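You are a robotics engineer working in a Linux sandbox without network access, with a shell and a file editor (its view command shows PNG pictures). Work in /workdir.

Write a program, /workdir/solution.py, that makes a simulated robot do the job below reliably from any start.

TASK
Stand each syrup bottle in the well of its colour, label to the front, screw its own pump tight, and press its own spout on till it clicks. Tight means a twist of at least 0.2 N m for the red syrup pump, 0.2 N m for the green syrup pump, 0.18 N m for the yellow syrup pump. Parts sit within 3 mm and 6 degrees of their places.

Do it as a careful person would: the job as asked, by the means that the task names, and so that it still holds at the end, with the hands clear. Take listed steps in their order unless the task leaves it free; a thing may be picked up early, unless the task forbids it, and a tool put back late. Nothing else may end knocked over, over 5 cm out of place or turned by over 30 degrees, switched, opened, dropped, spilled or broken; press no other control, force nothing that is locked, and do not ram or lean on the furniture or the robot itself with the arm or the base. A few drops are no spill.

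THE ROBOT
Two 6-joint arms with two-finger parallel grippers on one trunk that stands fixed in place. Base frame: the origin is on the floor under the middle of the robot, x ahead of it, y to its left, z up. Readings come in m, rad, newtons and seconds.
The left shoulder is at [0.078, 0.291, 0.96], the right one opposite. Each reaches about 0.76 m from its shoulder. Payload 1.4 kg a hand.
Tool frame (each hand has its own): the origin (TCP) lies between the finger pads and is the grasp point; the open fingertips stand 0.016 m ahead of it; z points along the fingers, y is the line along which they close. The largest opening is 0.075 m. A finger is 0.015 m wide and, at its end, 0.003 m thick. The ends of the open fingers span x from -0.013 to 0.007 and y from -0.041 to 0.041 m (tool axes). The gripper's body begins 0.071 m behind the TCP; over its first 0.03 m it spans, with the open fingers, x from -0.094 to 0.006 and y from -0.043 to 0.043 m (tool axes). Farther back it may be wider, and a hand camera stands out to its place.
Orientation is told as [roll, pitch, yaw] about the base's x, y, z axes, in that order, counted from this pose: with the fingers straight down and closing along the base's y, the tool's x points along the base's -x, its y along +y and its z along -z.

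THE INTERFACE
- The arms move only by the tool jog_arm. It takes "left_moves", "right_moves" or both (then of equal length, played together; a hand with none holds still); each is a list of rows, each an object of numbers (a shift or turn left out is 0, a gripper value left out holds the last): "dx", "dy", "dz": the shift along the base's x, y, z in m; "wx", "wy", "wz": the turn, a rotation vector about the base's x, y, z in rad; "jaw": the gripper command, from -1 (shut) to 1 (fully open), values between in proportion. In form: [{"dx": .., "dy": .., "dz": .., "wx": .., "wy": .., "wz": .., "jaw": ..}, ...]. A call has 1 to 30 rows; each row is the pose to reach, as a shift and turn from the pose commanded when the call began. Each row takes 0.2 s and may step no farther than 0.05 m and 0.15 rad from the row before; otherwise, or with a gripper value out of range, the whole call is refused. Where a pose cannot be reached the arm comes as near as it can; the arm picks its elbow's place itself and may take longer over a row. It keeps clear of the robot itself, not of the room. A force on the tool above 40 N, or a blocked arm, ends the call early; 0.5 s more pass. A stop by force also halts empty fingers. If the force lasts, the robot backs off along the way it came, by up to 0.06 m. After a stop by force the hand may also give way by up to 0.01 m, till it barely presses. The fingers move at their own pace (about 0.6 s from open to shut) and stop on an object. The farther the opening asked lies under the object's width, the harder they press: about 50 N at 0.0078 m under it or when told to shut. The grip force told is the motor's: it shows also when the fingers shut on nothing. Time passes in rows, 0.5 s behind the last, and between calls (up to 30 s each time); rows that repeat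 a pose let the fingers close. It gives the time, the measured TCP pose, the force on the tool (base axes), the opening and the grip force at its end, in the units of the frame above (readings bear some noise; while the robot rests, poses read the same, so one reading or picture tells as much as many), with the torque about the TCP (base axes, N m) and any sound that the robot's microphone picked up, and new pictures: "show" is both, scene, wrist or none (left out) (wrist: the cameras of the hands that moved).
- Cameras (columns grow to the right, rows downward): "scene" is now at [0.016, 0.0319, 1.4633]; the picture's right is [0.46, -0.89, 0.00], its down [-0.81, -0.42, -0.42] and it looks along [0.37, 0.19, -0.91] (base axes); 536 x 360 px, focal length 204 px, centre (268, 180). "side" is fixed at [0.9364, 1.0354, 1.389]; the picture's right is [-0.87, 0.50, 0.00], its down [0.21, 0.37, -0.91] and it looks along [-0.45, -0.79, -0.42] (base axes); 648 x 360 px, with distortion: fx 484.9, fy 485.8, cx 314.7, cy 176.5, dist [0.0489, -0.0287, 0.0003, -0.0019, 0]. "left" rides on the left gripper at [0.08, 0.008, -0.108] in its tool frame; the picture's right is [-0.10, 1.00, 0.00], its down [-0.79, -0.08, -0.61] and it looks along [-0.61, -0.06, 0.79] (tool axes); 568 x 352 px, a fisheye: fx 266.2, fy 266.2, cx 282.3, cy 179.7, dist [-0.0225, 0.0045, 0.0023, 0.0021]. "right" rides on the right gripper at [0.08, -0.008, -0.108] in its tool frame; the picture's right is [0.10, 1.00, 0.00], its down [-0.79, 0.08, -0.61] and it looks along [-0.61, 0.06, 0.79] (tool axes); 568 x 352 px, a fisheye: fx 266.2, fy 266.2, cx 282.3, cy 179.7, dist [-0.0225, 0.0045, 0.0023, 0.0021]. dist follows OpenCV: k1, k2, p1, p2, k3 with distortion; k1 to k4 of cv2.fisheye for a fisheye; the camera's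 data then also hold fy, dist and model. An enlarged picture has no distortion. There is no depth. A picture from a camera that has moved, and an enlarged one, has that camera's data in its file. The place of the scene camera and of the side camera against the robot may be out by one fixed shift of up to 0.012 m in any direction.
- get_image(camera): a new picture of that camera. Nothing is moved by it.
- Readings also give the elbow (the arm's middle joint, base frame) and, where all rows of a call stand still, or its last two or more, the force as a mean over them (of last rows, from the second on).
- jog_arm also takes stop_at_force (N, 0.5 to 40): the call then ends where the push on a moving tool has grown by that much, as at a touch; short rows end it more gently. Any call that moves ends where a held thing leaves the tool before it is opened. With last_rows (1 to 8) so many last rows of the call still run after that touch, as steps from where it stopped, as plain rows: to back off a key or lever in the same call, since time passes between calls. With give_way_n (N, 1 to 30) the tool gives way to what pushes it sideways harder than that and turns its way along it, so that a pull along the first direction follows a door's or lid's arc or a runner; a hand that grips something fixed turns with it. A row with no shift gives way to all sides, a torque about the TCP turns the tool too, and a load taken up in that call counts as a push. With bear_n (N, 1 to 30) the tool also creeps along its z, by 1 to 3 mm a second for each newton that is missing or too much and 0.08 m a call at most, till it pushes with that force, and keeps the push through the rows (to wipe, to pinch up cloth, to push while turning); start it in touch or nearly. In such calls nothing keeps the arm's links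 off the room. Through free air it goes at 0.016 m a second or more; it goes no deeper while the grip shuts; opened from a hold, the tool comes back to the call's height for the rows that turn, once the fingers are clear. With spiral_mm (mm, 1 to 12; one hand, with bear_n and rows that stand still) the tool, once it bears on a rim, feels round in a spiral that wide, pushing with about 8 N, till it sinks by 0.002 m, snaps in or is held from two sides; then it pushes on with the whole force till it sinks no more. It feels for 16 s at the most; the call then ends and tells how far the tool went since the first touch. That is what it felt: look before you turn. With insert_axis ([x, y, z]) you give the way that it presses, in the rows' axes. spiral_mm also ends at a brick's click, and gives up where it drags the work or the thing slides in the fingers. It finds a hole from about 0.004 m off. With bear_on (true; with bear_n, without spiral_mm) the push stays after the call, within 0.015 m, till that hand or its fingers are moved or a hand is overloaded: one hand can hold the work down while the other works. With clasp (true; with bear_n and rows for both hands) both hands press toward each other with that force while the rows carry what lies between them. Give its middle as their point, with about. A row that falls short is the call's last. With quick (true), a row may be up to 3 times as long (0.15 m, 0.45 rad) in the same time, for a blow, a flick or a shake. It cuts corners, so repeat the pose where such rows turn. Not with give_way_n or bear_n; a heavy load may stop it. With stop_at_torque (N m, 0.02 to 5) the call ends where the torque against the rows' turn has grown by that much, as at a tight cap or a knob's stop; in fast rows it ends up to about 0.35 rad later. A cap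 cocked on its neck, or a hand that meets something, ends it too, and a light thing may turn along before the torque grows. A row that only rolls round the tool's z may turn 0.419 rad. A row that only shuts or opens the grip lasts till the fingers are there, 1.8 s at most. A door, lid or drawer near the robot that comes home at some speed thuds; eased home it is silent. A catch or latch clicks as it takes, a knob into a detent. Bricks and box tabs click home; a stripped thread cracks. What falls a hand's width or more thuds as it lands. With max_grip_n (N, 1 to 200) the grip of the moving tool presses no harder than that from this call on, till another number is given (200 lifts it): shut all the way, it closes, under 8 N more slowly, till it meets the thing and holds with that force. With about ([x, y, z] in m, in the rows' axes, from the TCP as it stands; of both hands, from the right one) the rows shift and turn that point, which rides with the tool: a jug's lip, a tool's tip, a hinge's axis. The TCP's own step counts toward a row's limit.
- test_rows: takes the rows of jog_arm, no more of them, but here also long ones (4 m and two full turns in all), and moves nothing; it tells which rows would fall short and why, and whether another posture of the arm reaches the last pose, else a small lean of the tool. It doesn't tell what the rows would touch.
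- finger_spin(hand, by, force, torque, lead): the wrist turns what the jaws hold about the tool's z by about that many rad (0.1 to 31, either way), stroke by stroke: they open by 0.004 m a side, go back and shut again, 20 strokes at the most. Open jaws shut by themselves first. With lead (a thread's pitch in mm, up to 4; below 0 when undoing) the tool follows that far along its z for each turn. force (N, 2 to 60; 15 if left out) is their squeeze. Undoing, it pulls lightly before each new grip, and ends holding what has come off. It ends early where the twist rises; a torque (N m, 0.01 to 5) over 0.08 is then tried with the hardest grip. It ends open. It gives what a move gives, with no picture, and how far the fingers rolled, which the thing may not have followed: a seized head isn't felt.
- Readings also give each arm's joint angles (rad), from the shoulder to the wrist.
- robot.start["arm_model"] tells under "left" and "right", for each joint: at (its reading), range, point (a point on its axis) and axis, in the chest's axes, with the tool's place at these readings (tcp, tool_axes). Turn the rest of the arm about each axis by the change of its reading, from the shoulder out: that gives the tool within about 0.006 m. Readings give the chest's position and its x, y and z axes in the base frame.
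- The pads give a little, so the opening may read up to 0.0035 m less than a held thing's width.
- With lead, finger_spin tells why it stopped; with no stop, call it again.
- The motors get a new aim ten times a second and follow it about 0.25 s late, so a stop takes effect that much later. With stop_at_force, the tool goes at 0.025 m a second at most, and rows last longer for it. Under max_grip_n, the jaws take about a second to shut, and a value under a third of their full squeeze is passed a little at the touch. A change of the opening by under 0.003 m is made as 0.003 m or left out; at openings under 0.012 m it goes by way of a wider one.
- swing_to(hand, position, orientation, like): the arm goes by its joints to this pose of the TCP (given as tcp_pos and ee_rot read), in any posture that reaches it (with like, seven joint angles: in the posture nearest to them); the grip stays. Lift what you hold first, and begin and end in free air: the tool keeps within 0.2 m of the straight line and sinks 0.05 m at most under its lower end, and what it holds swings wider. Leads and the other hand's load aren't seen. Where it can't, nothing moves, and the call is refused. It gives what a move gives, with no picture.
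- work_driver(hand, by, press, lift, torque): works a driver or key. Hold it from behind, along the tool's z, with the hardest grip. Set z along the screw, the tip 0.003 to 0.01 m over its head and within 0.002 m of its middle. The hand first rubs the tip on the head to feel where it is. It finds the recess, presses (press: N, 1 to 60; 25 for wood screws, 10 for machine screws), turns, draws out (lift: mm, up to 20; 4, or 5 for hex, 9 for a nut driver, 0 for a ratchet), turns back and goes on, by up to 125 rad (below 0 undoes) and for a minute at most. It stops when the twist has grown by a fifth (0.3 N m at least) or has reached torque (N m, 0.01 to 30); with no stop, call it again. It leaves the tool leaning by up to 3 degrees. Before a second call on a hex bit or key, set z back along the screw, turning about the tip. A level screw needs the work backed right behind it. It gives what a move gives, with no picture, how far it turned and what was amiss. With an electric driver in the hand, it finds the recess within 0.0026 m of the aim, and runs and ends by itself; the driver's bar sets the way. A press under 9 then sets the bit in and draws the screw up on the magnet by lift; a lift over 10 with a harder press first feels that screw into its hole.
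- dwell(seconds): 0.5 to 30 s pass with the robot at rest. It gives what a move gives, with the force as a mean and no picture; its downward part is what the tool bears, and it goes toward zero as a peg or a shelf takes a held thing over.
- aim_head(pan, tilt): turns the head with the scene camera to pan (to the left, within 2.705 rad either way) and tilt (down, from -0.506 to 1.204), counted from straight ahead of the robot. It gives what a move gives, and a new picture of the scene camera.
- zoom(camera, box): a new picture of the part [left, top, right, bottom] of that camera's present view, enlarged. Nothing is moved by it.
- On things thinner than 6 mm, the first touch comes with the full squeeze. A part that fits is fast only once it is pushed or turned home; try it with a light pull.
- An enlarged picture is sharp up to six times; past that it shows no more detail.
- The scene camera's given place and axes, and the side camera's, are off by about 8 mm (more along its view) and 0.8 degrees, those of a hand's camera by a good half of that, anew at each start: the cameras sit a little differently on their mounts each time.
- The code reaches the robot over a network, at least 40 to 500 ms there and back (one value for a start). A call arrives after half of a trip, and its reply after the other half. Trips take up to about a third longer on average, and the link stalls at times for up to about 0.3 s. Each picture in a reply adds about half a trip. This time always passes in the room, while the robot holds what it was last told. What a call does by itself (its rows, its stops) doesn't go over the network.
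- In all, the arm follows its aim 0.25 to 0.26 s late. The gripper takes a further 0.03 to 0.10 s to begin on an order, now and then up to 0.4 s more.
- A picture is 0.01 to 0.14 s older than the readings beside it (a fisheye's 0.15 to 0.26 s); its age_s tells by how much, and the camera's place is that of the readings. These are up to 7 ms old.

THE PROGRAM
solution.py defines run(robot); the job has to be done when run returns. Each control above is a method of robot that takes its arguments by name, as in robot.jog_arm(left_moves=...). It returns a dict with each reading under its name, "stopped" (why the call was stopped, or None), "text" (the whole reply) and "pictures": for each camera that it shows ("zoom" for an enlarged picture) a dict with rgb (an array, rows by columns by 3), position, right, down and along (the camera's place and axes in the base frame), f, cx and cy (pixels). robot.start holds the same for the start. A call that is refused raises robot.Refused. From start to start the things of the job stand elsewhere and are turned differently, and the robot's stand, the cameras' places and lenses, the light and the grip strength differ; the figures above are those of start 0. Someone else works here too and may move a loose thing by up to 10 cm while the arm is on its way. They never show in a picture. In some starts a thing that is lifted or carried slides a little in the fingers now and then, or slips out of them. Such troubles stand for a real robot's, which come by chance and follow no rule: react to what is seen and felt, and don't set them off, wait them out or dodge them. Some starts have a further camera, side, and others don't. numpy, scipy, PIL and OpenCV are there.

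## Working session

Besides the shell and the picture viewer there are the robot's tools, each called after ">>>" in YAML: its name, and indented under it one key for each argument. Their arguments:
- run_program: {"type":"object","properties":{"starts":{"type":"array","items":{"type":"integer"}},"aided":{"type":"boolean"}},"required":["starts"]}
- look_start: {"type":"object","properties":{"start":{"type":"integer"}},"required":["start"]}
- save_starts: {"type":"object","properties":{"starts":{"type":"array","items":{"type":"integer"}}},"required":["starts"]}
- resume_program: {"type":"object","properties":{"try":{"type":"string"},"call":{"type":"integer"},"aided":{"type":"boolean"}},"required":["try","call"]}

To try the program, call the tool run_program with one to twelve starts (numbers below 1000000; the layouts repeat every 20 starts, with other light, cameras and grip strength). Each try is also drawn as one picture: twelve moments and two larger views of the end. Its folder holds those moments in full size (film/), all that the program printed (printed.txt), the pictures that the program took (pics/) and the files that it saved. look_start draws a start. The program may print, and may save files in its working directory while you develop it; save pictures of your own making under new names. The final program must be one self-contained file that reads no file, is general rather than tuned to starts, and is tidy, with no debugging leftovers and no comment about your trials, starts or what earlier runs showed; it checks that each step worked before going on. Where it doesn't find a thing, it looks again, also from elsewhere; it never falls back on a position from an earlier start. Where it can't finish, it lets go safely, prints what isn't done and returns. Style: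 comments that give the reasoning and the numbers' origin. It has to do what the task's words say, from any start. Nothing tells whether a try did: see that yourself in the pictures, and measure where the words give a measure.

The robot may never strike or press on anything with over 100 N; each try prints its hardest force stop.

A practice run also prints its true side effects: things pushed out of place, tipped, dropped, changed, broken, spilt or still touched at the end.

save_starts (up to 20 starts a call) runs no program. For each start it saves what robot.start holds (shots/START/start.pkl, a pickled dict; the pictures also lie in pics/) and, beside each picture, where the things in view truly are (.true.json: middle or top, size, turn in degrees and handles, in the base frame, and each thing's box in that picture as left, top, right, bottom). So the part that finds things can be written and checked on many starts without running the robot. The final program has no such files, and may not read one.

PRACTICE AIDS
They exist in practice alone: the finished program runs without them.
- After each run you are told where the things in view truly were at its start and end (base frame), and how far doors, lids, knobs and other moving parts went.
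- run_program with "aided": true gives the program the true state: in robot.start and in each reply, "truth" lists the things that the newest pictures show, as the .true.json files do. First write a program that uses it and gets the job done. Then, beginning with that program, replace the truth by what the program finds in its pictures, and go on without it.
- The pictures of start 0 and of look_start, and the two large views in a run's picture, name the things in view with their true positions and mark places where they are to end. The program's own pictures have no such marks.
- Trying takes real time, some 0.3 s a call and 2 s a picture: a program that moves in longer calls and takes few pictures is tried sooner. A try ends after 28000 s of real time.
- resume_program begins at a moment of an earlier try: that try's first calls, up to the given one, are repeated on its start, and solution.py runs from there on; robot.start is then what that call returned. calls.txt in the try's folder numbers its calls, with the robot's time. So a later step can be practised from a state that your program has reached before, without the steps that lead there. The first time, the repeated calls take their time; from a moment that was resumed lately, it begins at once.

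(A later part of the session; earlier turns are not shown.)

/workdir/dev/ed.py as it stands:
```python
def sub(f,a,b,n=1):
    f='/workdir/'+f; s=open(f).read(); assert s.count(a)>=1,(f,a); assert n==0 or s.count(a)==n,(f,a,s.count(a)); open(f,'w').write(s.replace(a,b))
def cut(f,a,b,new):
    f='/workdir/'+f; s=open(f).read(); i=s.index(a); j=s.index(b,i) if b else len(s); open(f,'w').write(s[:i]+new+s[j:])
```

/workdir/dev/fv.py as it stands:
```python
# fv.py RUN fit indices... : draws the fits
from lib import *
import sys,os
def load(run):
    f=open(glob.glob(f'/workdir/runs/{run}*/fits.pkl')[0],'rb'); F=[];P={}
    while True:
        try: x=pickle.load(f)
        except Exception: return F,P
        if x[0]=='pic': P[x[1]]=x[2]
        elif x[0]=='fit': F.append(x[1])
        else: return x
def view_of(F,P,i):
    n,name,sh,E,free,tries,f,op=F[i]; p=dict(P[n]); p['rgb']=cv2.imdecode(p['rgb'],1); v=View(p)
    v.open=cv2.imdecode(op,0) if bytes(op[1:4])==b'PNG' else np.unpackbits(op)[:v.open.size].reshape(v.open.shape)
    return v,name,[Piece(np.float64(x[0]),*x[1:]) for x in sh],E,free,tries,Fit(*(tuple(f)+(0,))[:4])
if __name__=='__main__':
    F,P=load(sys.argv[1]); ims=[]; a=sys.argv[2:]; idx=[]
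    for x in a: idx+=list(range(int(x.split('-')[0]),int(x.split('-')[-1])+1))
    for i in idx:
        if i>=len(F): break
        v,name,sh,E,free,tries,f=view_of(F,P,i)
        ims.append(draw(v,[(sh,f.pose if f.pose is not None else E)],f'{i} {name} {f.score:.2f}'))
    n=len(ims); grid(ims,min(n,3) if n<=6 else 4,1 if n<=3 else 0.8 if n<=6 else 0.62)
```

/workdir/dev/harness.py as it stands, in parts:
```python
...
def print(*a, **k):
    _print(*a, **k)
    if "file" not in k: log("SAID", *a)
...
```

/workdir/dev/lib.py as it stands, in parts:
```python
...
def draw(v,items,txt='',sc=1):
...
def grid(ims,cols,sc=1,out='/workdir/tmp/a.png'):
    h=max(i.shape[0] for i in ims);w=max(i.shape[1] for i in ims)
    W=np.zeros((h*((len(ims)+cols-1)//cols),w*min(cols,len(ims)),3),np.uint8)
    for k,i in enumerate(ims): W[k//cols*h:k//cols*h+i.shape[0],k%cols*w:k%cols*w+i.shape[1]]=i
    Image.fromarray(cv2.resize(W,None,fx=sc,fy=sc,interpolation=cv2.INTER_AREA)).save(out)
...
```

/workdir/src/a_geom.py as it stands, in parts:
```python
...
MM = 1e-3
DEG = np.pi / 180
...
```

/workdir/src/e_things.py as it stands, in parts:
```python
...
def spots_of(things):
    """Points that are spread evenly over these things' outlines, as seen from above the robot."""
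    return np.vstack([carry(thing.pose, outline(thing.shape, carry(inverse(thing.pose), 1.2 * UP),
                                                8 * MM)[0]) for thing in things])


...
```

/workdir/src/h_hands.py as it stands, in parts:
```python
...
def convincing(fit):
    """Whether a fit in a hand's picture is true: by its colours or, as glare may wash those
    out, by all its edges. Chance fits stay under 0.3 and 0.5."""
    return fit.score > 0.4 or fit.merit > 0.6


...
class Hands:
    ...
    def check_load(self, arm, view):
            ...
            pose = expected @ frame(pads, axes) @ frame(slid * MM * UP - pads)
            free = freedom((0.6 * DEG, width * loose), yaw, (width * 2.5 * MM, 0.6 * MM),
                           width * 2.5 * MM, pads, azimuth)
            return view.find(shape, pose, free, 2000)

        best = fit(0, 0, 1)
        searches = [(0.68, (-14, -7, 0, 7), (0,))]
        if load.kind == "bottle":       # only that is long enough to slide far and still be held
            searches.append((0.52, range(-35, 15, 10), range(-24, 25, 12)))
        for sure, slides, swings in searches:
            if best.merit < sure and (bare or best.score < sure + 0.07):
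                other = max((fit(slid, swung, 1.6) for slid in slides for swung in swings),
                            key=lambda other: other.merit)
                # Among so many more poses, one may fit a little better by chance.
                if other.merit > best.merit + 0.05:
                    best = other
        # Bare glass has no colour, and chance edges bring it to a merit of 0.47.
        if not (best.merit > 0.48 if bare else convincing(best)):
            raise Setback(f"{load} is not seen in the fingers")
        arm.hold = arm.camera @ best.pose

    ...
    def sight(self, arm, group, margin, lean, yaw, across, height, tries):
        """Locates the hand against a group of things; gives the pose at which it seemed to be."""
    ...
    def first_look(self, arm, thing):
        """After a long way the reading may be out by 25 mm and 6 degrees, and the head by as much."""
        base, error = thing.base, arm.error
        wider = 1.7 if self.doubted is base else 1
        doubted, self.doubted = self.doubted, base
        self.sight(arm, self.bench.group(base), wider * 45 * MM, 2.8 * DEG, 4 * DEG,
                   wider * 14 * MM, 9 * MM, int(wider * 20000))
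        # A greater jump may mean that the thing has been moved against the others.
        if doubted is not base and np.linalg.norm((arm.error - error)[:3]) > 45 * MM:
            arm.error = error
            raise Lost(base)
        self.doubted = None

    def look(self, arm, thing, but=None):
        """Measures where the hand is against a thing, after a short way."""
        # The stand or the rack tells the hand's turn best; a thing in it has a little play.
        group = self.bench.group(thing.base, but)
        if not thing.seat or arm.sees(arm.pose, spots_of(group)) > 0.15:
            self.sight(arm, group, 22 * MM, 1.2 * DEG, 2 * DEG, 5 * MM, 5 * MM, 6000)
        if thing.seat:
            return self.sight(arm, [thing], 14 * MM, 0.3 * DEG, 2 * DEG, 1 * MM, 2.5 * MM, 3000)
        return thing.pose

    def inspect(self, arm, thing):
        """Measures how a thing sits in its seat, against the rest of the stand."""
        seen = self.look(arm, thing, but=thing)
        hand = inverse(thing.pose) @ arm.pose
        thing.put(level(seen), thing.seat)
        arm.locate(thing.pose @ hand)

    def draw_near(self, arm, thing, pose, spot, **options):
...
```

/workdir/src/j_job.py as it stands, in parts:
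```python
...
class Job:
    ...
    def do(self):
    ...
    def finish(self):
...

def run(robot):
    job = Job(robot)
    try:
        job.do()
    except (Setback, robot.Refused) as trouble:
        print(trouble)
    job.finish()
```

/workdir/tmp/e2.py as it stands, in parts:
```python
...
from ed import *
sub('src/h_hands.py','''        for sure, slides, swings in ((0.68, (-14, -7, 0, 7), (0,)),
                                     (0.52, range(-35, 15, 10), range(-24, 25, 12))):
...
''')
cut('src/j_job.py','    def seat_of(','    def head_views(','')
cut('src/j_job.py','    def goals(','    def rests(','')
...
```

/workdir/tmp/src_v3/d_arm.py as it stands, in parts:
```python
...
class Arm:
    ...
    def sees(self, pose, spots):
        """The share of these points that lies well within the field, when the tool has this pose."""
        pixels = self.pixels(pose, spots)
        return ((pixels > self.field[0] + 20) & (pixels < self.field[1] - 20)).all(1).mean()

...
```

```bash
cd /workdir/dev; python3 - <<'P'
from fv import *
ims=[]
for run,idx in (('036_start65',(177,179,195)),('036_start78',(100,101,131))):
    F,P=load(run)
    for i in idx:
        v,name,sh,E,free,tries,f=view_of(F,P,i); ims.append(draw(v,[(sh,f.pose)],f'{i} {f.score:.2f}'))
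grid(ims,3,0.9)
P
```

```text
(no output)
```

View /workdir/tmp/a.png

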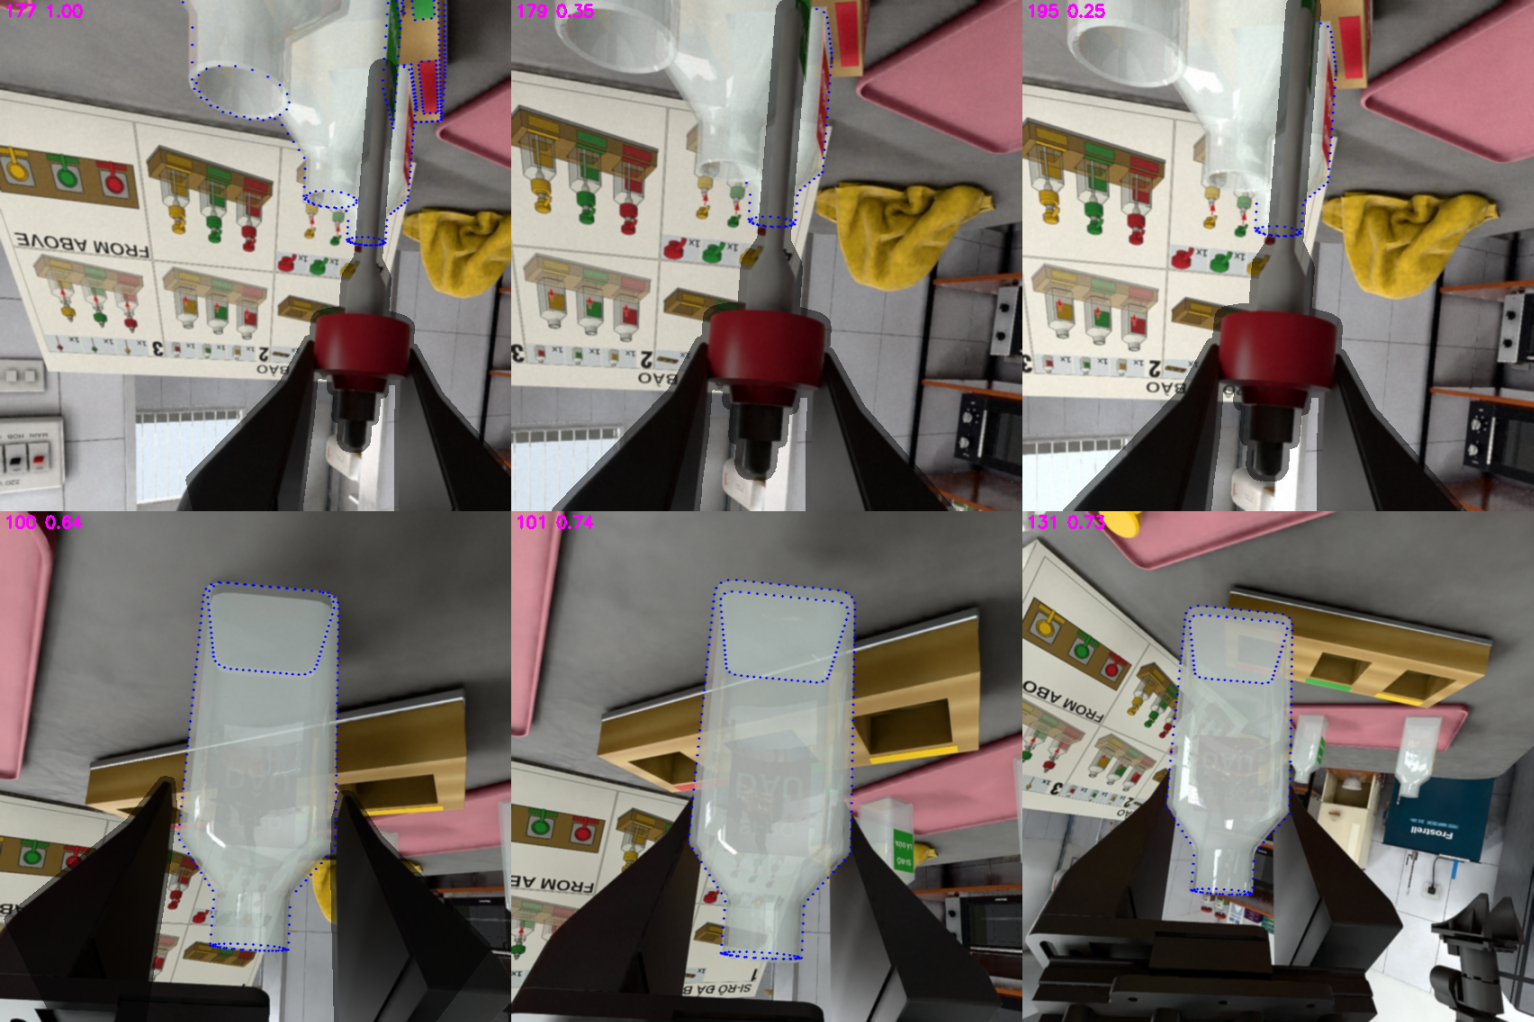

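```bash
cd /workdir; python3 - <<'P'
import sys; sys.path.insert(0,'/workdir/dev')
from ed import *
sub('src/h_hands.py','''        # Bare glass has no colour, and chance edges bring it to a merit of 0.47.
        if not (best.merit > 0.48 if bare else convincing(best)):''','''        # Bare glass has no colour to go by, and chance edges alone bring it to 0.5.
        if not (best.score > 0.55 if bare else convincing(best)):''')
sub('src/h_hands.py','searches.append((0.52,','searches.append((0.5,')
sub('src/h_hands.py','int(wider * 20000)','int(wider * 18000)')
cut('src/h_hands.py','    def look(','    def inspect(','''    def look(self, arm, thing, but=None):
        """Measures where the hand is against a thing, after a short way."""
        # The stand or the rack tells the hand's turn best; a thing in it has a little play.
        group = self.bench.group(thing.base, but)
        whole = not thing.seat or arm.sees(arm.pose, spots_of(group)) > 0.15
        if whole:
            self.sight(arm, group, 22 * MM, 1.2 * DEG, 2 * DEG, 5 * MM, 5 * MM, 6000)
        if thing.seat:
            try:
                return self.sight(arm, [thing], 14 * MM, 0.3 * DEG, 2 * DEG, 1 * MM, 2.5 * MM, 3000)
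            except Lost:
                # A part that is home can't have left; it may be hidden by the load or its neighbours.
                if not (whole and thing.fast):
                    raise
        return thing.pose

''')
cut('src/j_job.py','def run(robot)',None,'''def run(robot):
    job = Job(robot)
    try:
        job.do()
    except (Setback, robot.Refused) as trouble:
        print(trouble)
    finally:
        job.finish()
''')
P
dev/build.sh
```

```text
(no output)
```

>>> run_program:
  starts: [41,42,44,46,47,49,50,52,55,57,58,79]
  aided: true

```text
start 41: the program ran to its end; ended at 1749 s after 863 calls; force stops 0; side effects: none; picture: runs/037_start41/film.png
truly, at the start (base frame, m): syrup stand middle [0.419, 0.119, 0.749], turned 162.0 degrees; red syrup bottle middle [0.431, 0.446, 0.794], turned -77.0 degrees; green syrup bottle middle [0.532, 0.387, 0.794], turned -77.0 degrees; yellow syrup bottle middle [0.366, 0.349, 0.794], turned -77.0 degrees; red syrup pump middle [0.518, -0.133, 0.807], turned -87.0 degrees; red pump spout middle [0.342, -0.058, 0.745], turned -87.0 degrees; green syrup pump middle [0.349, -0.141, 0.807], turned -87.0 degrees; green pump spout middle [0.427, -0.053, 0.745], turned -87.0 degrees; yellow syrup pump middle [0.433, -0.137, 0.807], turned -87.0 degrees; yellow pump spout middle [0.512, -0.049, 0.745], turned -87.0 degrees; syrup pump tray middle [0.431, -0.095, 0.781], turned -87.0 degrees; syrup bottle tray middle [0.44, 0.407, 0.735], turned -77.0 degrees
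truly, at the end (base frame, m): syrup stand middle [0.419, 0.119, 0.749], turned 162.0 degrees; red syrup bottle middle [0.5, 0.092, 0.799], turned 160.0 degrees; green syrup bottle middle [0.419, 0.119, 0.799], turned 162.0 degrees; yellow syrup bottle middle [0.338, 0.145, 0.799], turned 160.0 degrees; red syrup pump middle [0.5, 0.092, 0.818], turned -80.0 degrees; red pump spout middle [0.505, 0.106, 0.889], turned 162.0 degrees; green syrup pump middle [0.419, 0.119, 0.818], turned -61.0 degrees; green pump spout middle [0.423, 0.133, 0.889], turned 164.0 degrees; yellow syrup pump middle [0.338, 0.145, 0.818], turned -35.0 degrees; yellow pump spout middle [0.343, 0.159, 0.889], turned 162.0 degrees; syrup bottle tray middle [0.44, 0.407, 0.736], turned -77.0 degrees
All three bottles are done.

start 42: the program ran to its end; ended at 1928 s after 822 calls; force stops 0; side effects: none; picture: runs/037_start42/film.png
truly, at the start (base frame, m): syrup stand middle [0.493, 0.066, 0.749], turned -119.0 degrees; red syrup bottle middle [0.478, 0.369, 0.794], turned -101.0 degrees; green syrup bottle middle [0.547, 0.274, 0.794], turned -101.0 degrees; yellow syrup bottle middle [0.38, 0.306, 0.794], turned -101.0 degrees; red syrup pump middle [0.568, -0.222, 0.807], turned -86.0 degrees; red pump spout middle [0.389, -0.152, 0.745], turned -86.0 degrees; green syrup pump middle [0.398, -0.236, 0.807], turned -86.0 degrees; green pump spout middle [0.474, -0.145, 0.745], turned -86.0 degrees; yellow syrup pump middle [0.483, -0.229, 0.807], turned -86.0 degrees; yellow pump spout middle [0.559, -0.139, 0.745], turned -86.0 degrees; syrup pump tray middle [0.48, -0.187, 0.781], turned -86.0 degrees; syrup bottle tray middle [0.471, 0.329, 0.735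], turned -101.0 degrees
truly, at the end (base frame, m): syrup stand middle [0.493, 0.066, 0.749], turned -120.0 degrees; red syrup bottle middle [0.534, 0.14, 0.799], turned -122.0 degrees; green syrup bottle middle [0.493, 0.066, 0.799], turned -121.0 degrees; yellow syrup bottle middle [0.451, -0.008, 0.799], turned -121.0 degrees; red syrup pump middle [0.534, 0.14, 0.818], turned -93.0 degrees; red pump spout middle [0.522, 0.148, 0.889], turned -122.0 degrees; green syrup pump middle [0.493, 0.066, 0.818], turned -60.0 degrees; green pump spout middle [0.48, 0.073, 0.889], turned -121.0 degrees; yellow syrup pump middle [0.451, -0.008, 0.818], turned -61.0 degrees; yellow pump spout middle [0.438, 0.0, 0.889], turned -119.0 degrees; syrup bottle tray middle [0.471, 0.329, 0.736], turned -101.0 degrees
All three bottles are done.

start 44: the program ran to its end; ended at 1691 s after 847 calls; force stops 0; side effects: none; picture: runs/037_start44/film.png
truly, at the start (base frame, m): syrup stand middle [0.518, 0.104, 0.749], turned -93.0 degrees; red syrup bottle middle [0.468, 0.394, 0.794], turned -86.0 degrees; green syrup bottle middle [0.558, 0.32, 0.794], turned -86.0 degrees; yellow syrup bottle middle [0.388, 0.308, 0.794], turned -86.0 degrees; red syrup pump middle [0.57, -0.177, 0.807], turned -90.0 degrees; red pump spout middle [0.397, -0.093, 0.745], turned -90.0 degrees; green syrup pump middle [0.4, -0.177, 0.807], turned -90.0 degrees; green pump spout middle [0.482, -0.093, 0.745], turned -90.0 degrees; yellow syrup pump middle [0.485, -0.177, 0.807], turned -90.0 degrees; yellow pump spout middle [0.567, -0.093, 0.745], turned -90.0 degrees; syrup bottle tray middle [0.47, 0.354, 0.735], turned -86.0 degrees
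truly, at the end (base frame, m): syrup stand middle [0.518, 0.104, 0.749], turned -93.0 degrees; red syrup bottle middle [0.523, 0.189, 0.799], turned -95.0 degrees; green syrup bottle middle [0.518, 0.104, 0.799], turned -93.0 degrees; yellow syrup bottle middle [0.514, 0.02, 0.799], turned -93.0 degrees; red syrup pump middle [0.523, 0.189, 0.818], turned -50.0 degrees; red pump spout middle [0.508, 0.189, 0.889], turned -93.0 degrees; green syrup pump middle [0.518, 0.104, 0.818], turned -63.0 degrees; green pump spout middle [0.504, 0.104, 0.889], turned -94.0 degrees; yellow syrup pump middle [0.514, 0.02, 0.818], turned -63.0 degrees; yellow pump spout middle [0.499, 0.02, 0.889], turned -93.0 degrees; syrup bottle tray middle [0.47, 0.354, 0.736], turned -86.0 degrees
no arm can take the red pump to its place
no arm can take the red pump to its place
All three bottles are done.

start 46: the program ran to its end; ended at 1736 s after 848 calls; force stops 0; side effects: none; picture: runs/037_start46/film.png
truly, at the start (base frame, m): syrup stand middle [0.441, 0.068, 0.749], turned -65.0 degrees; red syrup bottle middle [0.474, 0.365, 0.794], turned -88.0 degrees; green syrup bottle middle [0.563, 0.288, 0.794], turned -88.0 degrees; yellow syrup bottle middle [0.393, 0.281, 0.794], turned -88.0 degrees; red syrup pump middle [0.574, -0.229, 0.807], turned -86.0 degrees; red pump spout middle [0.397, -0.156, 0.745], turned -86.0 degrees; green syrup pump middle [0.405, -0.239, 0.807], turned -86.0 degrees; green pump spout middle [0.482, -0.15, 0.745], turned -86.0 degrees; yellow syrup pump middle [0.49, -0.234, 0.807], turned -86.0 degrees; yellow pump spout middle [0.567, -0.145, 0.745], turned -86.0 degrees; syrup bottle tray middle [0.476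, 0.325, 0.735], turned -88.0 degrees; syrup pump tray middle [0.487, -0.192, 0.781], turned -86.0 degrees
truly, at the end (base frame, m): syrup stand middle [0.442, 0.068, 0.749], turned -65.0 degrees; red syrup bottle middle [0.405, 0.145, 0.799], turned -66.0 degrees; green syrup bottle middle [0.442, 0.069, 0.799], turned -67.0 degrees; yellow syrup bottle middle [0.478, -0.008, 0.799], turned -65.0 degrees; red syrup pump middle [0.405, 0.145, 0.818], turned -66.0 degrees; red pump spout middle [0.392, 0.139, 0.889], turned -66.0 degrees; green syrup pump middle [0.442, 0.069, 0.818], turned -52.0 degrees; green pump spout middle [0.428, 0.062, 0.889], turned -65.0 degrees; yellow syrup pump middle [0.478, -0.008, 0.818], turned -50.0 degrees; yellow pump spout middle [0.465, -0.014, 0.889], turned -65.0 degrees; syrup bottle tray middle [0.476, 0.325, 0.736], turned -88.0 degrees; syrup pump tray middle [0.488, -0.193, 0.782], turned -86.0 degrees
the green bottle has slipped out of the fingers
All three bottles are done.

start 47: the program ran to its end; ended at 1954 s after 845 calls; force stops 0; side effects: none; picture: runs/037_start47/film.png
truly, at the start (base frame, m): syrup stand middle [0.481, 0.117, 0.749], turned -67.0 degrees; red syrup bottle middle [0.479, 0.419, 0.794], turned -96.0 degrees; green syrup bottle middle [0.555, 0.331, 0.794], turned -96.0 degrees; yellow syrup bottle middle [0.386, 0.348, 0.794], turned -96.0 degrees; red syrup pump middle [0.577, -0.18, 0.807], turned -90.0 degrees; red pump spout middle [0.404, -0.097, 0.745], turned -90.0 degrees; green syrup pump middle [0.407, -0.181, 0.807], turned -90.0 degrees; green pump spout middle [0.494, -0.097, 0.745], turned 19.0 degrees; yellow syrup pump middle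 [0.492, -0.18, 0.807], turned -90.0 degrees; yellow pump spout middle [0.574, -0.096, 0.745], turned -90.0 degrees; syrup bottle tray middle [0.475, 0.379, 0.735], turned -96.0 degrees; syrup pump tray middle [0.492, -0.138, 0.781], turned -90.0 degrees
truly, at the end (base frame, m): syrup stand middle [0.481, 0.117, 0.749], turned -67.0 degrees; red syrup bottle middle [0.447, 0.195, 0.799], turned -69.0 degrees; green syrup bottle middle [0.481, 0.117, 0.799], turned -69.0 degrees; yellow syrup bottle middle [0.515, 0.038, 0.799], turned -67.0 degrees; red syrup pump middle [0.447, 0.195, 0.818], turned -68.0 degrees; red pump spout middle [0.434, 0.189, 0.889], turned -67.0 degrees; green syrup pump middle [0.481, 0.117, 0.818], turned -40.0 degrees; green pump spout middle [0.467, 0.111, 0.889], turned -67.0 degrees; yellow syrup pump middle [0.515, 0.038, 0.818], turned -52.0 degrees; yellow pump spout middle [0.501, 0.033, 0.889], turned -66.0 degrees; syrup bottle tray middle [0.475, 0.379, 0.736], turned -96.0 degrees
All three bottles are done.

start 49: the program ran to its end; ended at 2162 s after 892 calls; force stops 0; side effects: none; picture: runs/037_start49/film.png
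truly, at the start (base frame, m): syrup stand middle [0.437, 0.11, 0.749], turned -131.0 degrees; red syrup bottle middle [0.475, 0.425, 0.794], turned -86.0 degrees; green syrup bottle middle [0.566, 0.352, 0.794], turned -86.0 degrees; yellow syrup bottle middle [0.396, 0.338, 0.794], turned -86.0 degrees; red syrup pump middle [0.57, -0.177, 0.807], turned -90.0 degrees; red pump spout middle [0.397, -0.093, 0.745], turned -90.0 degrees; green syrup pump middle [0.4, -0.177, 0.807], turned -90.0 degrees; green pump spout middle [0.476, -0.095, 0.745], turned -128.0 degrees; yellow syrup pump middle [0.485, -0.177, 0.807], turned -90.0 degrees; yellow pump spout middle [0.567, -0.093, 0.745], turned -90.0 degrees; syrup bottle tray middle [0.478, 0.385, 0.735], turned -86.0 degrees; syrup pump tray middle [0.485, -0.135, 0.781], turned -90.0 degrees
truly, at the end (base frame, m): syrup stand middle [0.438, 0.11, 0.749], turned -131.0 degrees; red syrup bottle middle [0.494, 0.174, 0.799], turned -132.0 degrees; green syrup bottle middle [0.438, 0.11, 0.799], turned -132.0 degrees; yellow syrup bottle middle [0.382, 0.046, 0.799], turned -131.0 degrees; red syrup pump middle [0.494, 0.174, 0.818], turned -117.0 degrees; red pump spout middle [0.482, 0.184, 0.889], turned -131.0 degrees; green syrup pump middle [0.438, 0.11, 0.818], turned -42.0 degrees; green pump spout middle [0.427, 0.12, 0.889], turned -131.0 degrees; yellow syrup pump middle [0.382, 0.046, 0.818], turned -40.0 degrees; yellow pump spout middle [0.37, 0.055, 0.889], turned -130.0 degrees; syrup bottle tray middle [0.478, 0.385, 0.736], turned -86.0 degrees
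no arm can take the red pump to its place
no arm can take the red pump to its place
All three bottles are done.

start 50: the program ran to its end; ended at 1579 s after 804 calls; force stops 0; side effects: none; picture: runs/037_start50/film.png
truly, at the start (base frame, m): syrup stand middle [0.445, 0.164, 0.749], turned -87.0 degrees; red syrup bottle middle [0.423, 0.465, 0.794], turned -97.0 degrees; green syrup bottle middle [0.497, 0.375, 0.794], turned -97.0 degrees; yellow syrup bottle middle [0.329, 0.396, 0.794], turned -97.0 degrees; red syrup pump middle [0.527, -0.135, 0.807], turned -93.0 degrees; red pump spout middle [0.358, -0.043, 0.745], turned -93.0 degrees; green syrup pump middle [0.357, -0.127, 0.807], turned -93.0 degrees; green pump spout middle [0.443, -0.047, 0.745], turned -93.0 degrees; yellow syrup pump middle [0.442, -0.131, 0.807], turned -93.0 degrees; yellow pump spout middle [0.528, -0.051, 0.745], turned -93.0 degrees; syrup bottle tray middle [0.418, 0.425, 0.735], turned -97.0 degrees; syrup pump tray middle [0.444, -0.089, 0.781], turned -93.0 degrees
truly, at the end (base frame, m): syrup stand middle [0.445, 0.164, 0.749], turned -87.0 degrees; red syrup bottle middle [0.442, 0.248, 0.799], turned -88.0 degrees; green syrup bottle middle [0.445, 0.163, 0.799], turned -89.0 degrees; yellow syrup bottle middle [0.449, 0.078, 0.799], turned -88.0 degrees; red syrup pump middle [0.442, 0.248, 0.818], turned -102.0 degrees; red pump spout middle [0.427, 0.248, 0.889], turned -88.0 degrees; green syrup pump middle [0.445, 0.163, 0.818], turned -104.0 degrees; green pump spout middle [0.431, 0.163, 0.889], turned -88.0 degrees; yellow syrup pump middle [0.449, 0.078, 0.818], turned -42.0 degrees; yellow pump spout middle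 [0.435, 0.078, 0.889], turned -87.0 degrees; syrup bottle tray middle [0.418, 0.425, 0.736], turned -97.0 degrees
All three bottles are done.

start 52: the program ran to its end; ended at 1724 s after 819 calls; force stops 0; side effects: none; picture: runs/037_start52/film.png
truly, at the start (base frame, m): syrup stand middle [0.48, 0.168, 0.749], turned -113.0 degrees; red syrup bottle middle [0.435, 0.455, 0.794], turned -90.0 degrees; green syrup bottle middle [0.52, 0.375, 0.794], turned -90.0 degrees; yellow syrup bottle middle [0.35, 0.375, 0.794], turned -90.0 degrees; red syrup pump middle [0.535, -0.13, 0.807], turned -87.0 degrees; red pump spout middle [0.358, -0.054, 0.745], turned -87.0 degrees; green syrup pump middle [0.365, -0.138, 0.807], turned -87.0 degrees; green pump spout middle [0.443, -0.05, 0.745], turned -87.0 degrees; yellow syrup pump middle [0.45, -0.134, 0.807], turned -87.0 degrees; yellow pump spout middle [0.528, -0.046, 0.745], turned -87.0 degrees; syrup bottle tray middle [0.435, 0.415, 0.735], turned -90.0 degrees; syrup pump tray middle [0.448, -0.092, 0.781], turned -87.0 degrees
truly, at the end (base frame, m): syrup stand middle [0.481, 0.168, 0.749], turned -113.0 degrees; red syrup bottle middle [0.514, 0.247, 0.799], turned -113.0 degrees; green syrup bottle middle [0.481, 0.168, 0.799], turned -114.0 degrees; yellow syrup bottle middle [0.448, 0.089, 0.799], turned -113.0 degrees; red syrup pump middle [0.514, 0.247, 0.818], turned -67.0 degrees; red pump spout middle [0.5, 0.253, 0.889], turned -113.0 degrees; green syrup pump middle [0.481, 0.168, 0.818], turned -39.0 degrees; green pump spout middle [0.467, 0.174, 0.889], turned -113.0 degrees; yellow syrup pump middle [0.448, 0.089, 0.818], turned -52.0 degrees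; yellow pump spout middle [0.434, 0.095, 0.889], turned -112.0 degrees; syrup bottle tray middle [0.435, 0.415, 0.736], turned -90.0 degrees
All three bottles are done.

start 55: the program ran to its end; ended at 1670 s after 858 calls; force stops 0; side effects: none; picture: runs/037_start55/film.png
truly, at the start (base frame, m): syrup stand middle [0.432, 0.065, 0.749], turned 29.0 degrees; red syrup bottle middle [0.475, 0.369, 0.794], turned -95.0 degrees; green syrup bottle middle [0.552, 0.282, 0.794], turned -95.0 degrees; yellow syrup bottle middle [0.383, 0.297, 0.794], turned -95.0 degrees; red syrup pump middle [0.588, -0.212, 0.807], turned -84.0 degrees; red pump spout middle [0.407, -0.146, 0.745], turned -84.0 degrees; green syrup pump middle [0.419, -0.229, 0.807], turned -84.0 degrees; green pump spout middle [0.492, -0.137, 0.745], turned -84.0 degrees; yellow syrup pump middle [0.503, -0.22, 0.807], turned -84.0 degrees; yellow pump spout middle [0.576, -0.128, 0.745], turned -84.0 degrees; syrup bottle tray middle [0.471, 0.329, 0.735], turned -95.0 degrees; syrup pump tray middle [0.499, -0.179, 0.781], turned -84.0 degrees
truly, at the end (base frame, m): syrup stand middle [0.433, 0.065, 0.749], turned 29.0 degrees; red syrup bottle middle [0.358, 0.024, 0.799], turned 27.0 degrees; green syrup bottle middle [0.433, 0.065, 0.799], turned 26.0 degrees; yellow syrup bottle middle [0.507, 0.106, 0.799], turned 28.0 degrees; red syrup pump middle [0.358, 0.024, 0.818], turned -48.0 degrees; red pump spout middle [0.365, 0.011, 0.889], turned 28.0 degrees; green syrup pump middle [0.433, 0.065, 0.818], turned -48.0 degrees; green pump spout middle [0.439, 0.052, 0.889], turned 28.0 degrees; yellow syrup pump middle [0.507, 0.106, 0.818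], turned -61.0 degrees; yellow pump spout middle [0.515, 0.093, 0.889], turned 30.0 degrees; syrup bottle tray middle [0.471, 0.329, 0.736], turned -95.0 degrees
All three bottles are done.

start 57: the program ran to its end; ended at 1763 s after 896 calls; force stops 0; side effects: none; picture: runs/037_start57/film.png
truly, at the start (base frame, m): syrup stand middle [0.435, 0.083, 0.749], turned 35.0 degrees; red syrup bottle middle [0.477, 0.369, 0.794], turned -93.0 degrees; green syrup bottle middle [0.558, 0.285, 0.794], turned -93.0 degrees; yellow syrup bottle middle [0.389, 0.293, 0.794], turned -93.0 degrees; red syrup pump middle [0.569, -0.188, 0.807], turned -75.0 degrees; red pump spout middle [0.38, -0.153, 0.745], turned -75.0 degrees; green syrup pump middle [0.405, -0.233, 0.807], turned -75.0 degrees; green pump spout middle [0.462, -0.13, 0.745], turned -75.0 degrees; yellow syrup pump middle [0.487, -0.211, 0.807], turned -75.0 degrees; yellow pump spout middle [0.544, -0.108, 0.745], turned -75.0 degrees; syrup bottle tray middle [0.475, 0.329, 0.735], turned -93.0 degrees; syrup pump tray middle [0.476, -0.17, 0.781], turned -75.0 degrees
truly, at the end (base frame, m): syrup stand middle [0.435, 0.084, 0.749], turned 34.0 degrees; red syrup bottle middle [0.365, 0.036, 0.799], turned 33.0 degrees; green syrup bottle middle [0.435, 0.084, 0.799], turned 33.0 degrees; yellow syrup bottle middle [0.506, 0.132, 0.799], turned 34.0 degrees; red syrup pump middle [0.365, 0.036, 0.818], turned -56.0 degrees; red pump spout middle [0.373, 0.024, 0.889], turned 34.0 degrees; green syrup pump middle [0.435, 0.084, 0.818], turned -57.0 degrees; green pump spout middle [0.443, 0.072, 0.889], turned 35.0 degrees; yellow syrup pump middle [0.506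, 0.132, 0.818], turned -56.0 degrees; yellow pump spout middle [0.515, 0.12, 0.889], turned 36.0 degrees; syrup bottle tray middle [0.475, 0.329, 0.736], turned -93.0 degrees
the green bottle is not seen in the fingers
All three bottles are done.

start 58: the program ran to its end; ended at 3736 s after 1237 calls; force stops 0; side effects: none; picture: runs/037_start58/film.png
truly, at the start (base frame, m): syrup stand middle [0.483, 0.059, 0.749], turned 148.0 degrees; red syrup bottle middle [0.495, 0.352, 0.794], turned -94.0 degrees; green syrup bottle middle [0.575, 0.267, 0.794], turned -94.0 degrees; yellow syrup bottle middle [0.405, 0.278, 0.794], turned -94.0 degrees; red syrup pump middle [0.581, -0.222, 0.807], turned -93.0 degrees; red pump spout middle [0.413, -0.129, 0.745], turned -93.0 degrees; green syrup pump middle [0.412, -0.213, 0.807], turned -93.0 degrees; green pump spout middle [0.498, -0.133, 0.745], turned -93.0 degrees; yellow syrup pump middle [0.497, -0.217, 0.807], turned -93.0 degrees; yellow pump spout middle [0.583, -0.138, 0.745], turned -93.0 degrees; syrup bottle tray middle [0.493, 0.312, 0.735], turned -94.0 degrees; syrup pump tray middle [0.499, -0.175, 0.781], turned -93.0 degrees
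truly, at the end (base frame, m): syrup stand middle [0.483, 0.06, 0.749], turned 148.0 degrees; red syrup bottle middle [0.494, -0.03, 0.776], turned 156.0 degrees; green syrup bottle middle [0.483, 0.06, 0.799], turned 147.0 degrees; yellow syrup bottle middle [0.411, 0.104, 0.799], turned 147.0 degrees; red syrup pump middle [0.582, -0.222, 0.807], turned -93.0 degrees; red pump spout middle [0.414, -0.129, 0.745], turned -93.0 degrees; green syrup pump middle [0.483, 0.06, 0.818], turned -48.0 degrees; green pump spout middle [0.439, 0.32, 0.743], turned -173.0 degrees; yellow syrup pump middle [0.411, 0.104, 0.818], turned -48.0 degrees; yellow pump spout middle [0.418, 0.117, 0.889], turned 150.0 degrees; syrup bottle tray middle [0.493, 0.312, 0.736], turned -94.0 degrees
the red bottle is not seen in the fingers
the red bottle is not seen in the fingers
the red bottle is not seen in the fingers
the red bottle is not where it was
the red bottle is not to be seen
no arm can take the red bottle to its place
no arm can take the red bottle to its place
the green spout is not where it was
the green spout is not where it was
the green spout is not where it was
the green spout is not seen in the fingers
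the green spout is not seen in the fingers
the green spout is not seen in the fingers
the green spout is not where it was
Not in place: the red pump, the red bottle, the red spout, the green spout

start 79: the program ran to its end; ended at 1802 s after 892 calls; force stops 0; side effects: none; picture: runs/037_start79/film.png
truly, at the start (base frame, m): syrup stand middle [0.521, 0.067, 0.749], turned -139.0 degrees; red syrup bottle middle [0.481, 0.357, 0.794], turned -99.0 degrees; green syrup bottle middle [0.553, 0.265, 0.794], turned -99.0 degrees; yellow syrup bottle middle [0.385, 0.291, 0.794], turned -99.0 degrees; red syrup pump middle [0.576, -0.239, 0.807], turned -92.0 degrees; red pump spout middle [0.407, -0.148, 0.745], turned -92.0 degrees; green syrup pump middle [0.406, -0.232, 0.807], turned -92.0 degrees; green pump spout middle [0.492, -0.152, 0.745], turned -92.0 degrees; yellow syrup pump middle [0.491, -0.236, 0.807], turned -92.0 degrees; yellow pump spout middle [0.577, -0.155, 0.745], turned -92.0 degrees; syrup pump tray middle [0.493, -0.194, 0.781], turned -92.0 degrees; syrup bottle tray middle [0.475, 0.318, 0.735], turned -99.0 degrees
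truly, at the end (base frame, m): syrup stand middle [0.521, 0.067, 0.749], turned -139.0 degrees; red syrup bottle middle [0.585, 0.123, 0.799], turned -139.0 degrees; green syrup bottle middle [0.522, 0.066, 0.799], turned -139.0 degrees; yellow syrup bottle middle [0.457, 0.01, 0.799], turned -139.0 degrees; red syrup pump middle [0.585, 0.123, 0.818], turned -79.0 degrees; red pump spout middle [0.575, 0.134, 0.889], turned -138.0 degrees; green syrup pump middle [0.522, 0.066, 0.818], turned -49.0 degrees; green pump spout middle [0.512, 0.077, 0.889], turned -138.0 degrees; yellow syrup pump middle [0.457, 0.01, 0.818], turned -49.0 degrees; yellow pump spout middle [0.448, 0.021, 0.889], turned -139.0 degrees; syrup bottle tray middle [0.475, 0.318, 0.736], turned -99.0 degrees
no arm can take the red pump to its place
no arm can take the red pump to its place
the red spout is not seen in the fingers
All three bottles are done.
```

```bash
cd /workdir; grep "STEP\|SAID\|SLID\|MOVED" runs/037_start58/log.txt | cut -c1-135 | head -90
```

```text
STEP take #19 the red bottle [489.36 364.13 734.  ] left az 86 tilt 30
STEP into_well #32 the red bottle to the stand [550.73  25.78 739.  ] left az -31 tilt 31
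SLID #60 the red bottle [ 0.1  -0.41 16.42] [4.23 0.24 0.15]
SAID the red bottle is not seen in the fingers
STEP set_down #63 the red bottle to None [370.   0. 730.] left az -60 tilt 27
SAID the red bottle is not seen in the fingers
STEP set_down #65 the red bottle to None [370.   0. 730.] left az -60 tilt 27
SLID #67 the red bottle [  0.03  -0.26 -16.7 ] [-4.23 -0.09 -0.08]
STEP take #76 the green bottle [569.69 278.76 734.  ] left az -4 tilt 20
STEP set_down #88 the green bottle to None [520. 175. 730.] left az -60 tilt 21
STEP take #99 the green bottle [521.84 176.86 730.  ] left az 29 tilt 30
SLID #112 the green bottle [ -0.24   0.2  -20.88] [1.83 0.48 0.46]
STEP into_well #112 the green bottle to the stand [478.33  70.17 739.  ] left az -32 tilt 28
STEP take #137 the yellow bottle [399.35 289.55 734.  ] left az -4 tilt 20
STEP into_well #148 the yellow bottle to the stand [405.75 114.36 739.  ] left az -122 tilt 21
STEP take #172 the red bottle [369.86   2.06 730.  ] right az 29 tilt 40
STEP into_well #183 the red bottle to the stand [551.23  26.06 739.  ] right az 58 tilt 40
SLID #187 the red bottle [-0.37 -0.05 -3.12] [-0.06 -2.88 -0.08]
SAID the red bottle is not seen in the fingers
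STEP into_well #201 the red bottle to the stand [551.23  26.06 739.  ] right az 58 tilt 44
SLID #218 the red bottle [ -0.08  -0.13 -23.11] [-0.31 -0.46 -0.16]
SAID the red bottle is not where it was
SAID the red bottle is not to be seen
SAID no arm can take the red bottle to its place
SAID no arm can take the red bottle to its place
STEP take #337 the green pump [ 409.1  -204.33  833.  ] right az -3 tilt 40
SLID #351 the green pump [ 2.97 -0.1  -1.29] [0.42 0.07 0.  ]
STEP into_hole #355 the green pump to the green bottle [478.51  70.16 853.  ] right az 43 tilt 40
STEP tighten #420 the green pump
STEP take #593 the yellow pump [ 494.41 -208.79  833.  ] right az -3 tilt 40
STEP into_hole #611 the yellow pump to the yellow bottle [405.98 114.61 853.  ] right az 43 tilt 39
STEP tighten #676 the yellow pump
STEP take #842 the green spout [ 510.03 -125.03  734.  ] right az -2 tilt 30
STEP set_down #854 the green spout to None [370.   0. 730.] right az -30 tilt 30
STEP take #899 the green spout [371.11  -1.77 730.  ] left az 10 tilt 30
SAID the green spout is not where it was
STEP take #945 the green spout [302.03  44.11 734.  ] left az 15 tilt 40
SAID the green spout is not where it was
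STEP take #985 the yellow spout [ 596.33 -129.36  734.  ] right az -2 tilt 30
SLID #996 the yellow spout [1.09 0.29 3.08] [ 1.67  2.11 -0.87]
STEP set_down #996 the yellow spout to None [395.   0. 730.] right az 0 tilt 32
MOVED #997 red syrup bottle [-9.  2.  0.] [0.494, -0.03, 0.776] 126
STEP take #1041 the yellow spout [396.61  -2.89 730.  ] left az 40 tilt 30
STEP onto_stem #1053 the yellow spout to the yellow pump [406.07 114.71 878.  ] left az -81 tilt 30
STEP press_home #1071 the yellow spout to the yellow pump [406.07 114.71 878.  ] left az -81 tilt 30
STEP take #1116 the green spout [302.11  44.   734.  ] right az 119 tilt 40
SAID the green spout is not where it was
STEP take #1144 the green spout [307.18  50.9  734.  ] left az 18 tilt 30
SAID the green spout is not seen in the fingers
STEP set_down #1157 the green spout to None [470. 325. 734.] left az 22 tilt 29
SAID the green spout is not seen in the fingers
STEP onto_stem #1159 the green spout to the green pump [478.57  70.21 878.  ] left az -69 tilt 29
SLID #1161 the green spout [-0.19 -0.62  1.66] [ 8.8  -6.91  5.14]
SAID the green spout is not seen in the fingers
STEP set_down #1181 the green spout to None [445. 325. 734.] left az -13 tilt 14
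STEP take #1234 the green spout [440.89 319.78 734.  ] left az -21 tilt 40
SAID the green spout is not where it was
SAID Not in place: the red pump, the red bottle, the red spout, the green spout
```

```bash
cd /workdir; for s in 41 42 44 46 47 49 50 52 55 57 79; do echo "== $s"; grep "SAID\|SLID\|MOVED" runs/037_start$s/log.txt | grep -v "All three" | sed 's/  */ /g' | cut -c1-120 | head -14; done
```

```text
== 41
SLID #728 the red spout [ 0.39 1.19 -0.4 ] [-2.89 4.64 -1.12]
== 42
SLID #754 the green spout [ 0.96 -0.84 2.92] [-1.48 0.92 0.23]
== 44
SLID #101 the yellow bottle [ -1.26 0.24 -14.06] [ 0.64 -0.9 0.34]
SAID no arm can take the red pump to its place
SAID no arm can take the red pump to its place
== 46
SAID the green bottle has slipped out of the fingers
SLID #124 the red bottle [-4.03 0.11 -4.36] [ 0.21 0.21 -0.25]
== 47
MOVED #591 yellow syrup bottle [ 0. -1. 4.] [0.515, 0.039, 0.803] 0
MOVED #592 yellow syrup bottle [-1. 0. -4.] [0.514, 0.039, 0.799] 0
== 49
SAID no arm can take the red pump to its place
SAID no arm can take the red pump to its place
== 50
== 52
== 55
SLID #71 the green bottle [ -0.52 0.13 -17.12] [ 0.02 -1.41 0.06]
MOVED #196 yellow syrup bottle [1. 1. 4.] [0.508, 0.106, 0.803] 1
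MOVED #199 yellow syrup bottle [-1. -1. -4.] [0.507, 0.105, 0.799] 0
== 57
SAID the green bottle is not seen in the fingers
== 79
SLID #115 the yellow bottle [-4.11 0.03 -5.2 ] [ 0.16 -2.18 0.69]
SAID no arm can take the red pump to its place
SAID no arm can take the red pump to its place
SLID #531 the red pump [ 0.06 0.18 -6.01] [-0.03 0.18 0. ]
SLID #535 the red pump [-2.3 -0.44 0.39] [-1.12 8.48 -0. ]
SAID the red spout is not seen in the fingers
SLID #801 the green spout [ 4.36 -0.53 4.95] [-0.52 -2.14 3.67]
SLID #803 the green spout [-3.19 0.75 -0.25] [-0.33 -0.67 -0.76]
```

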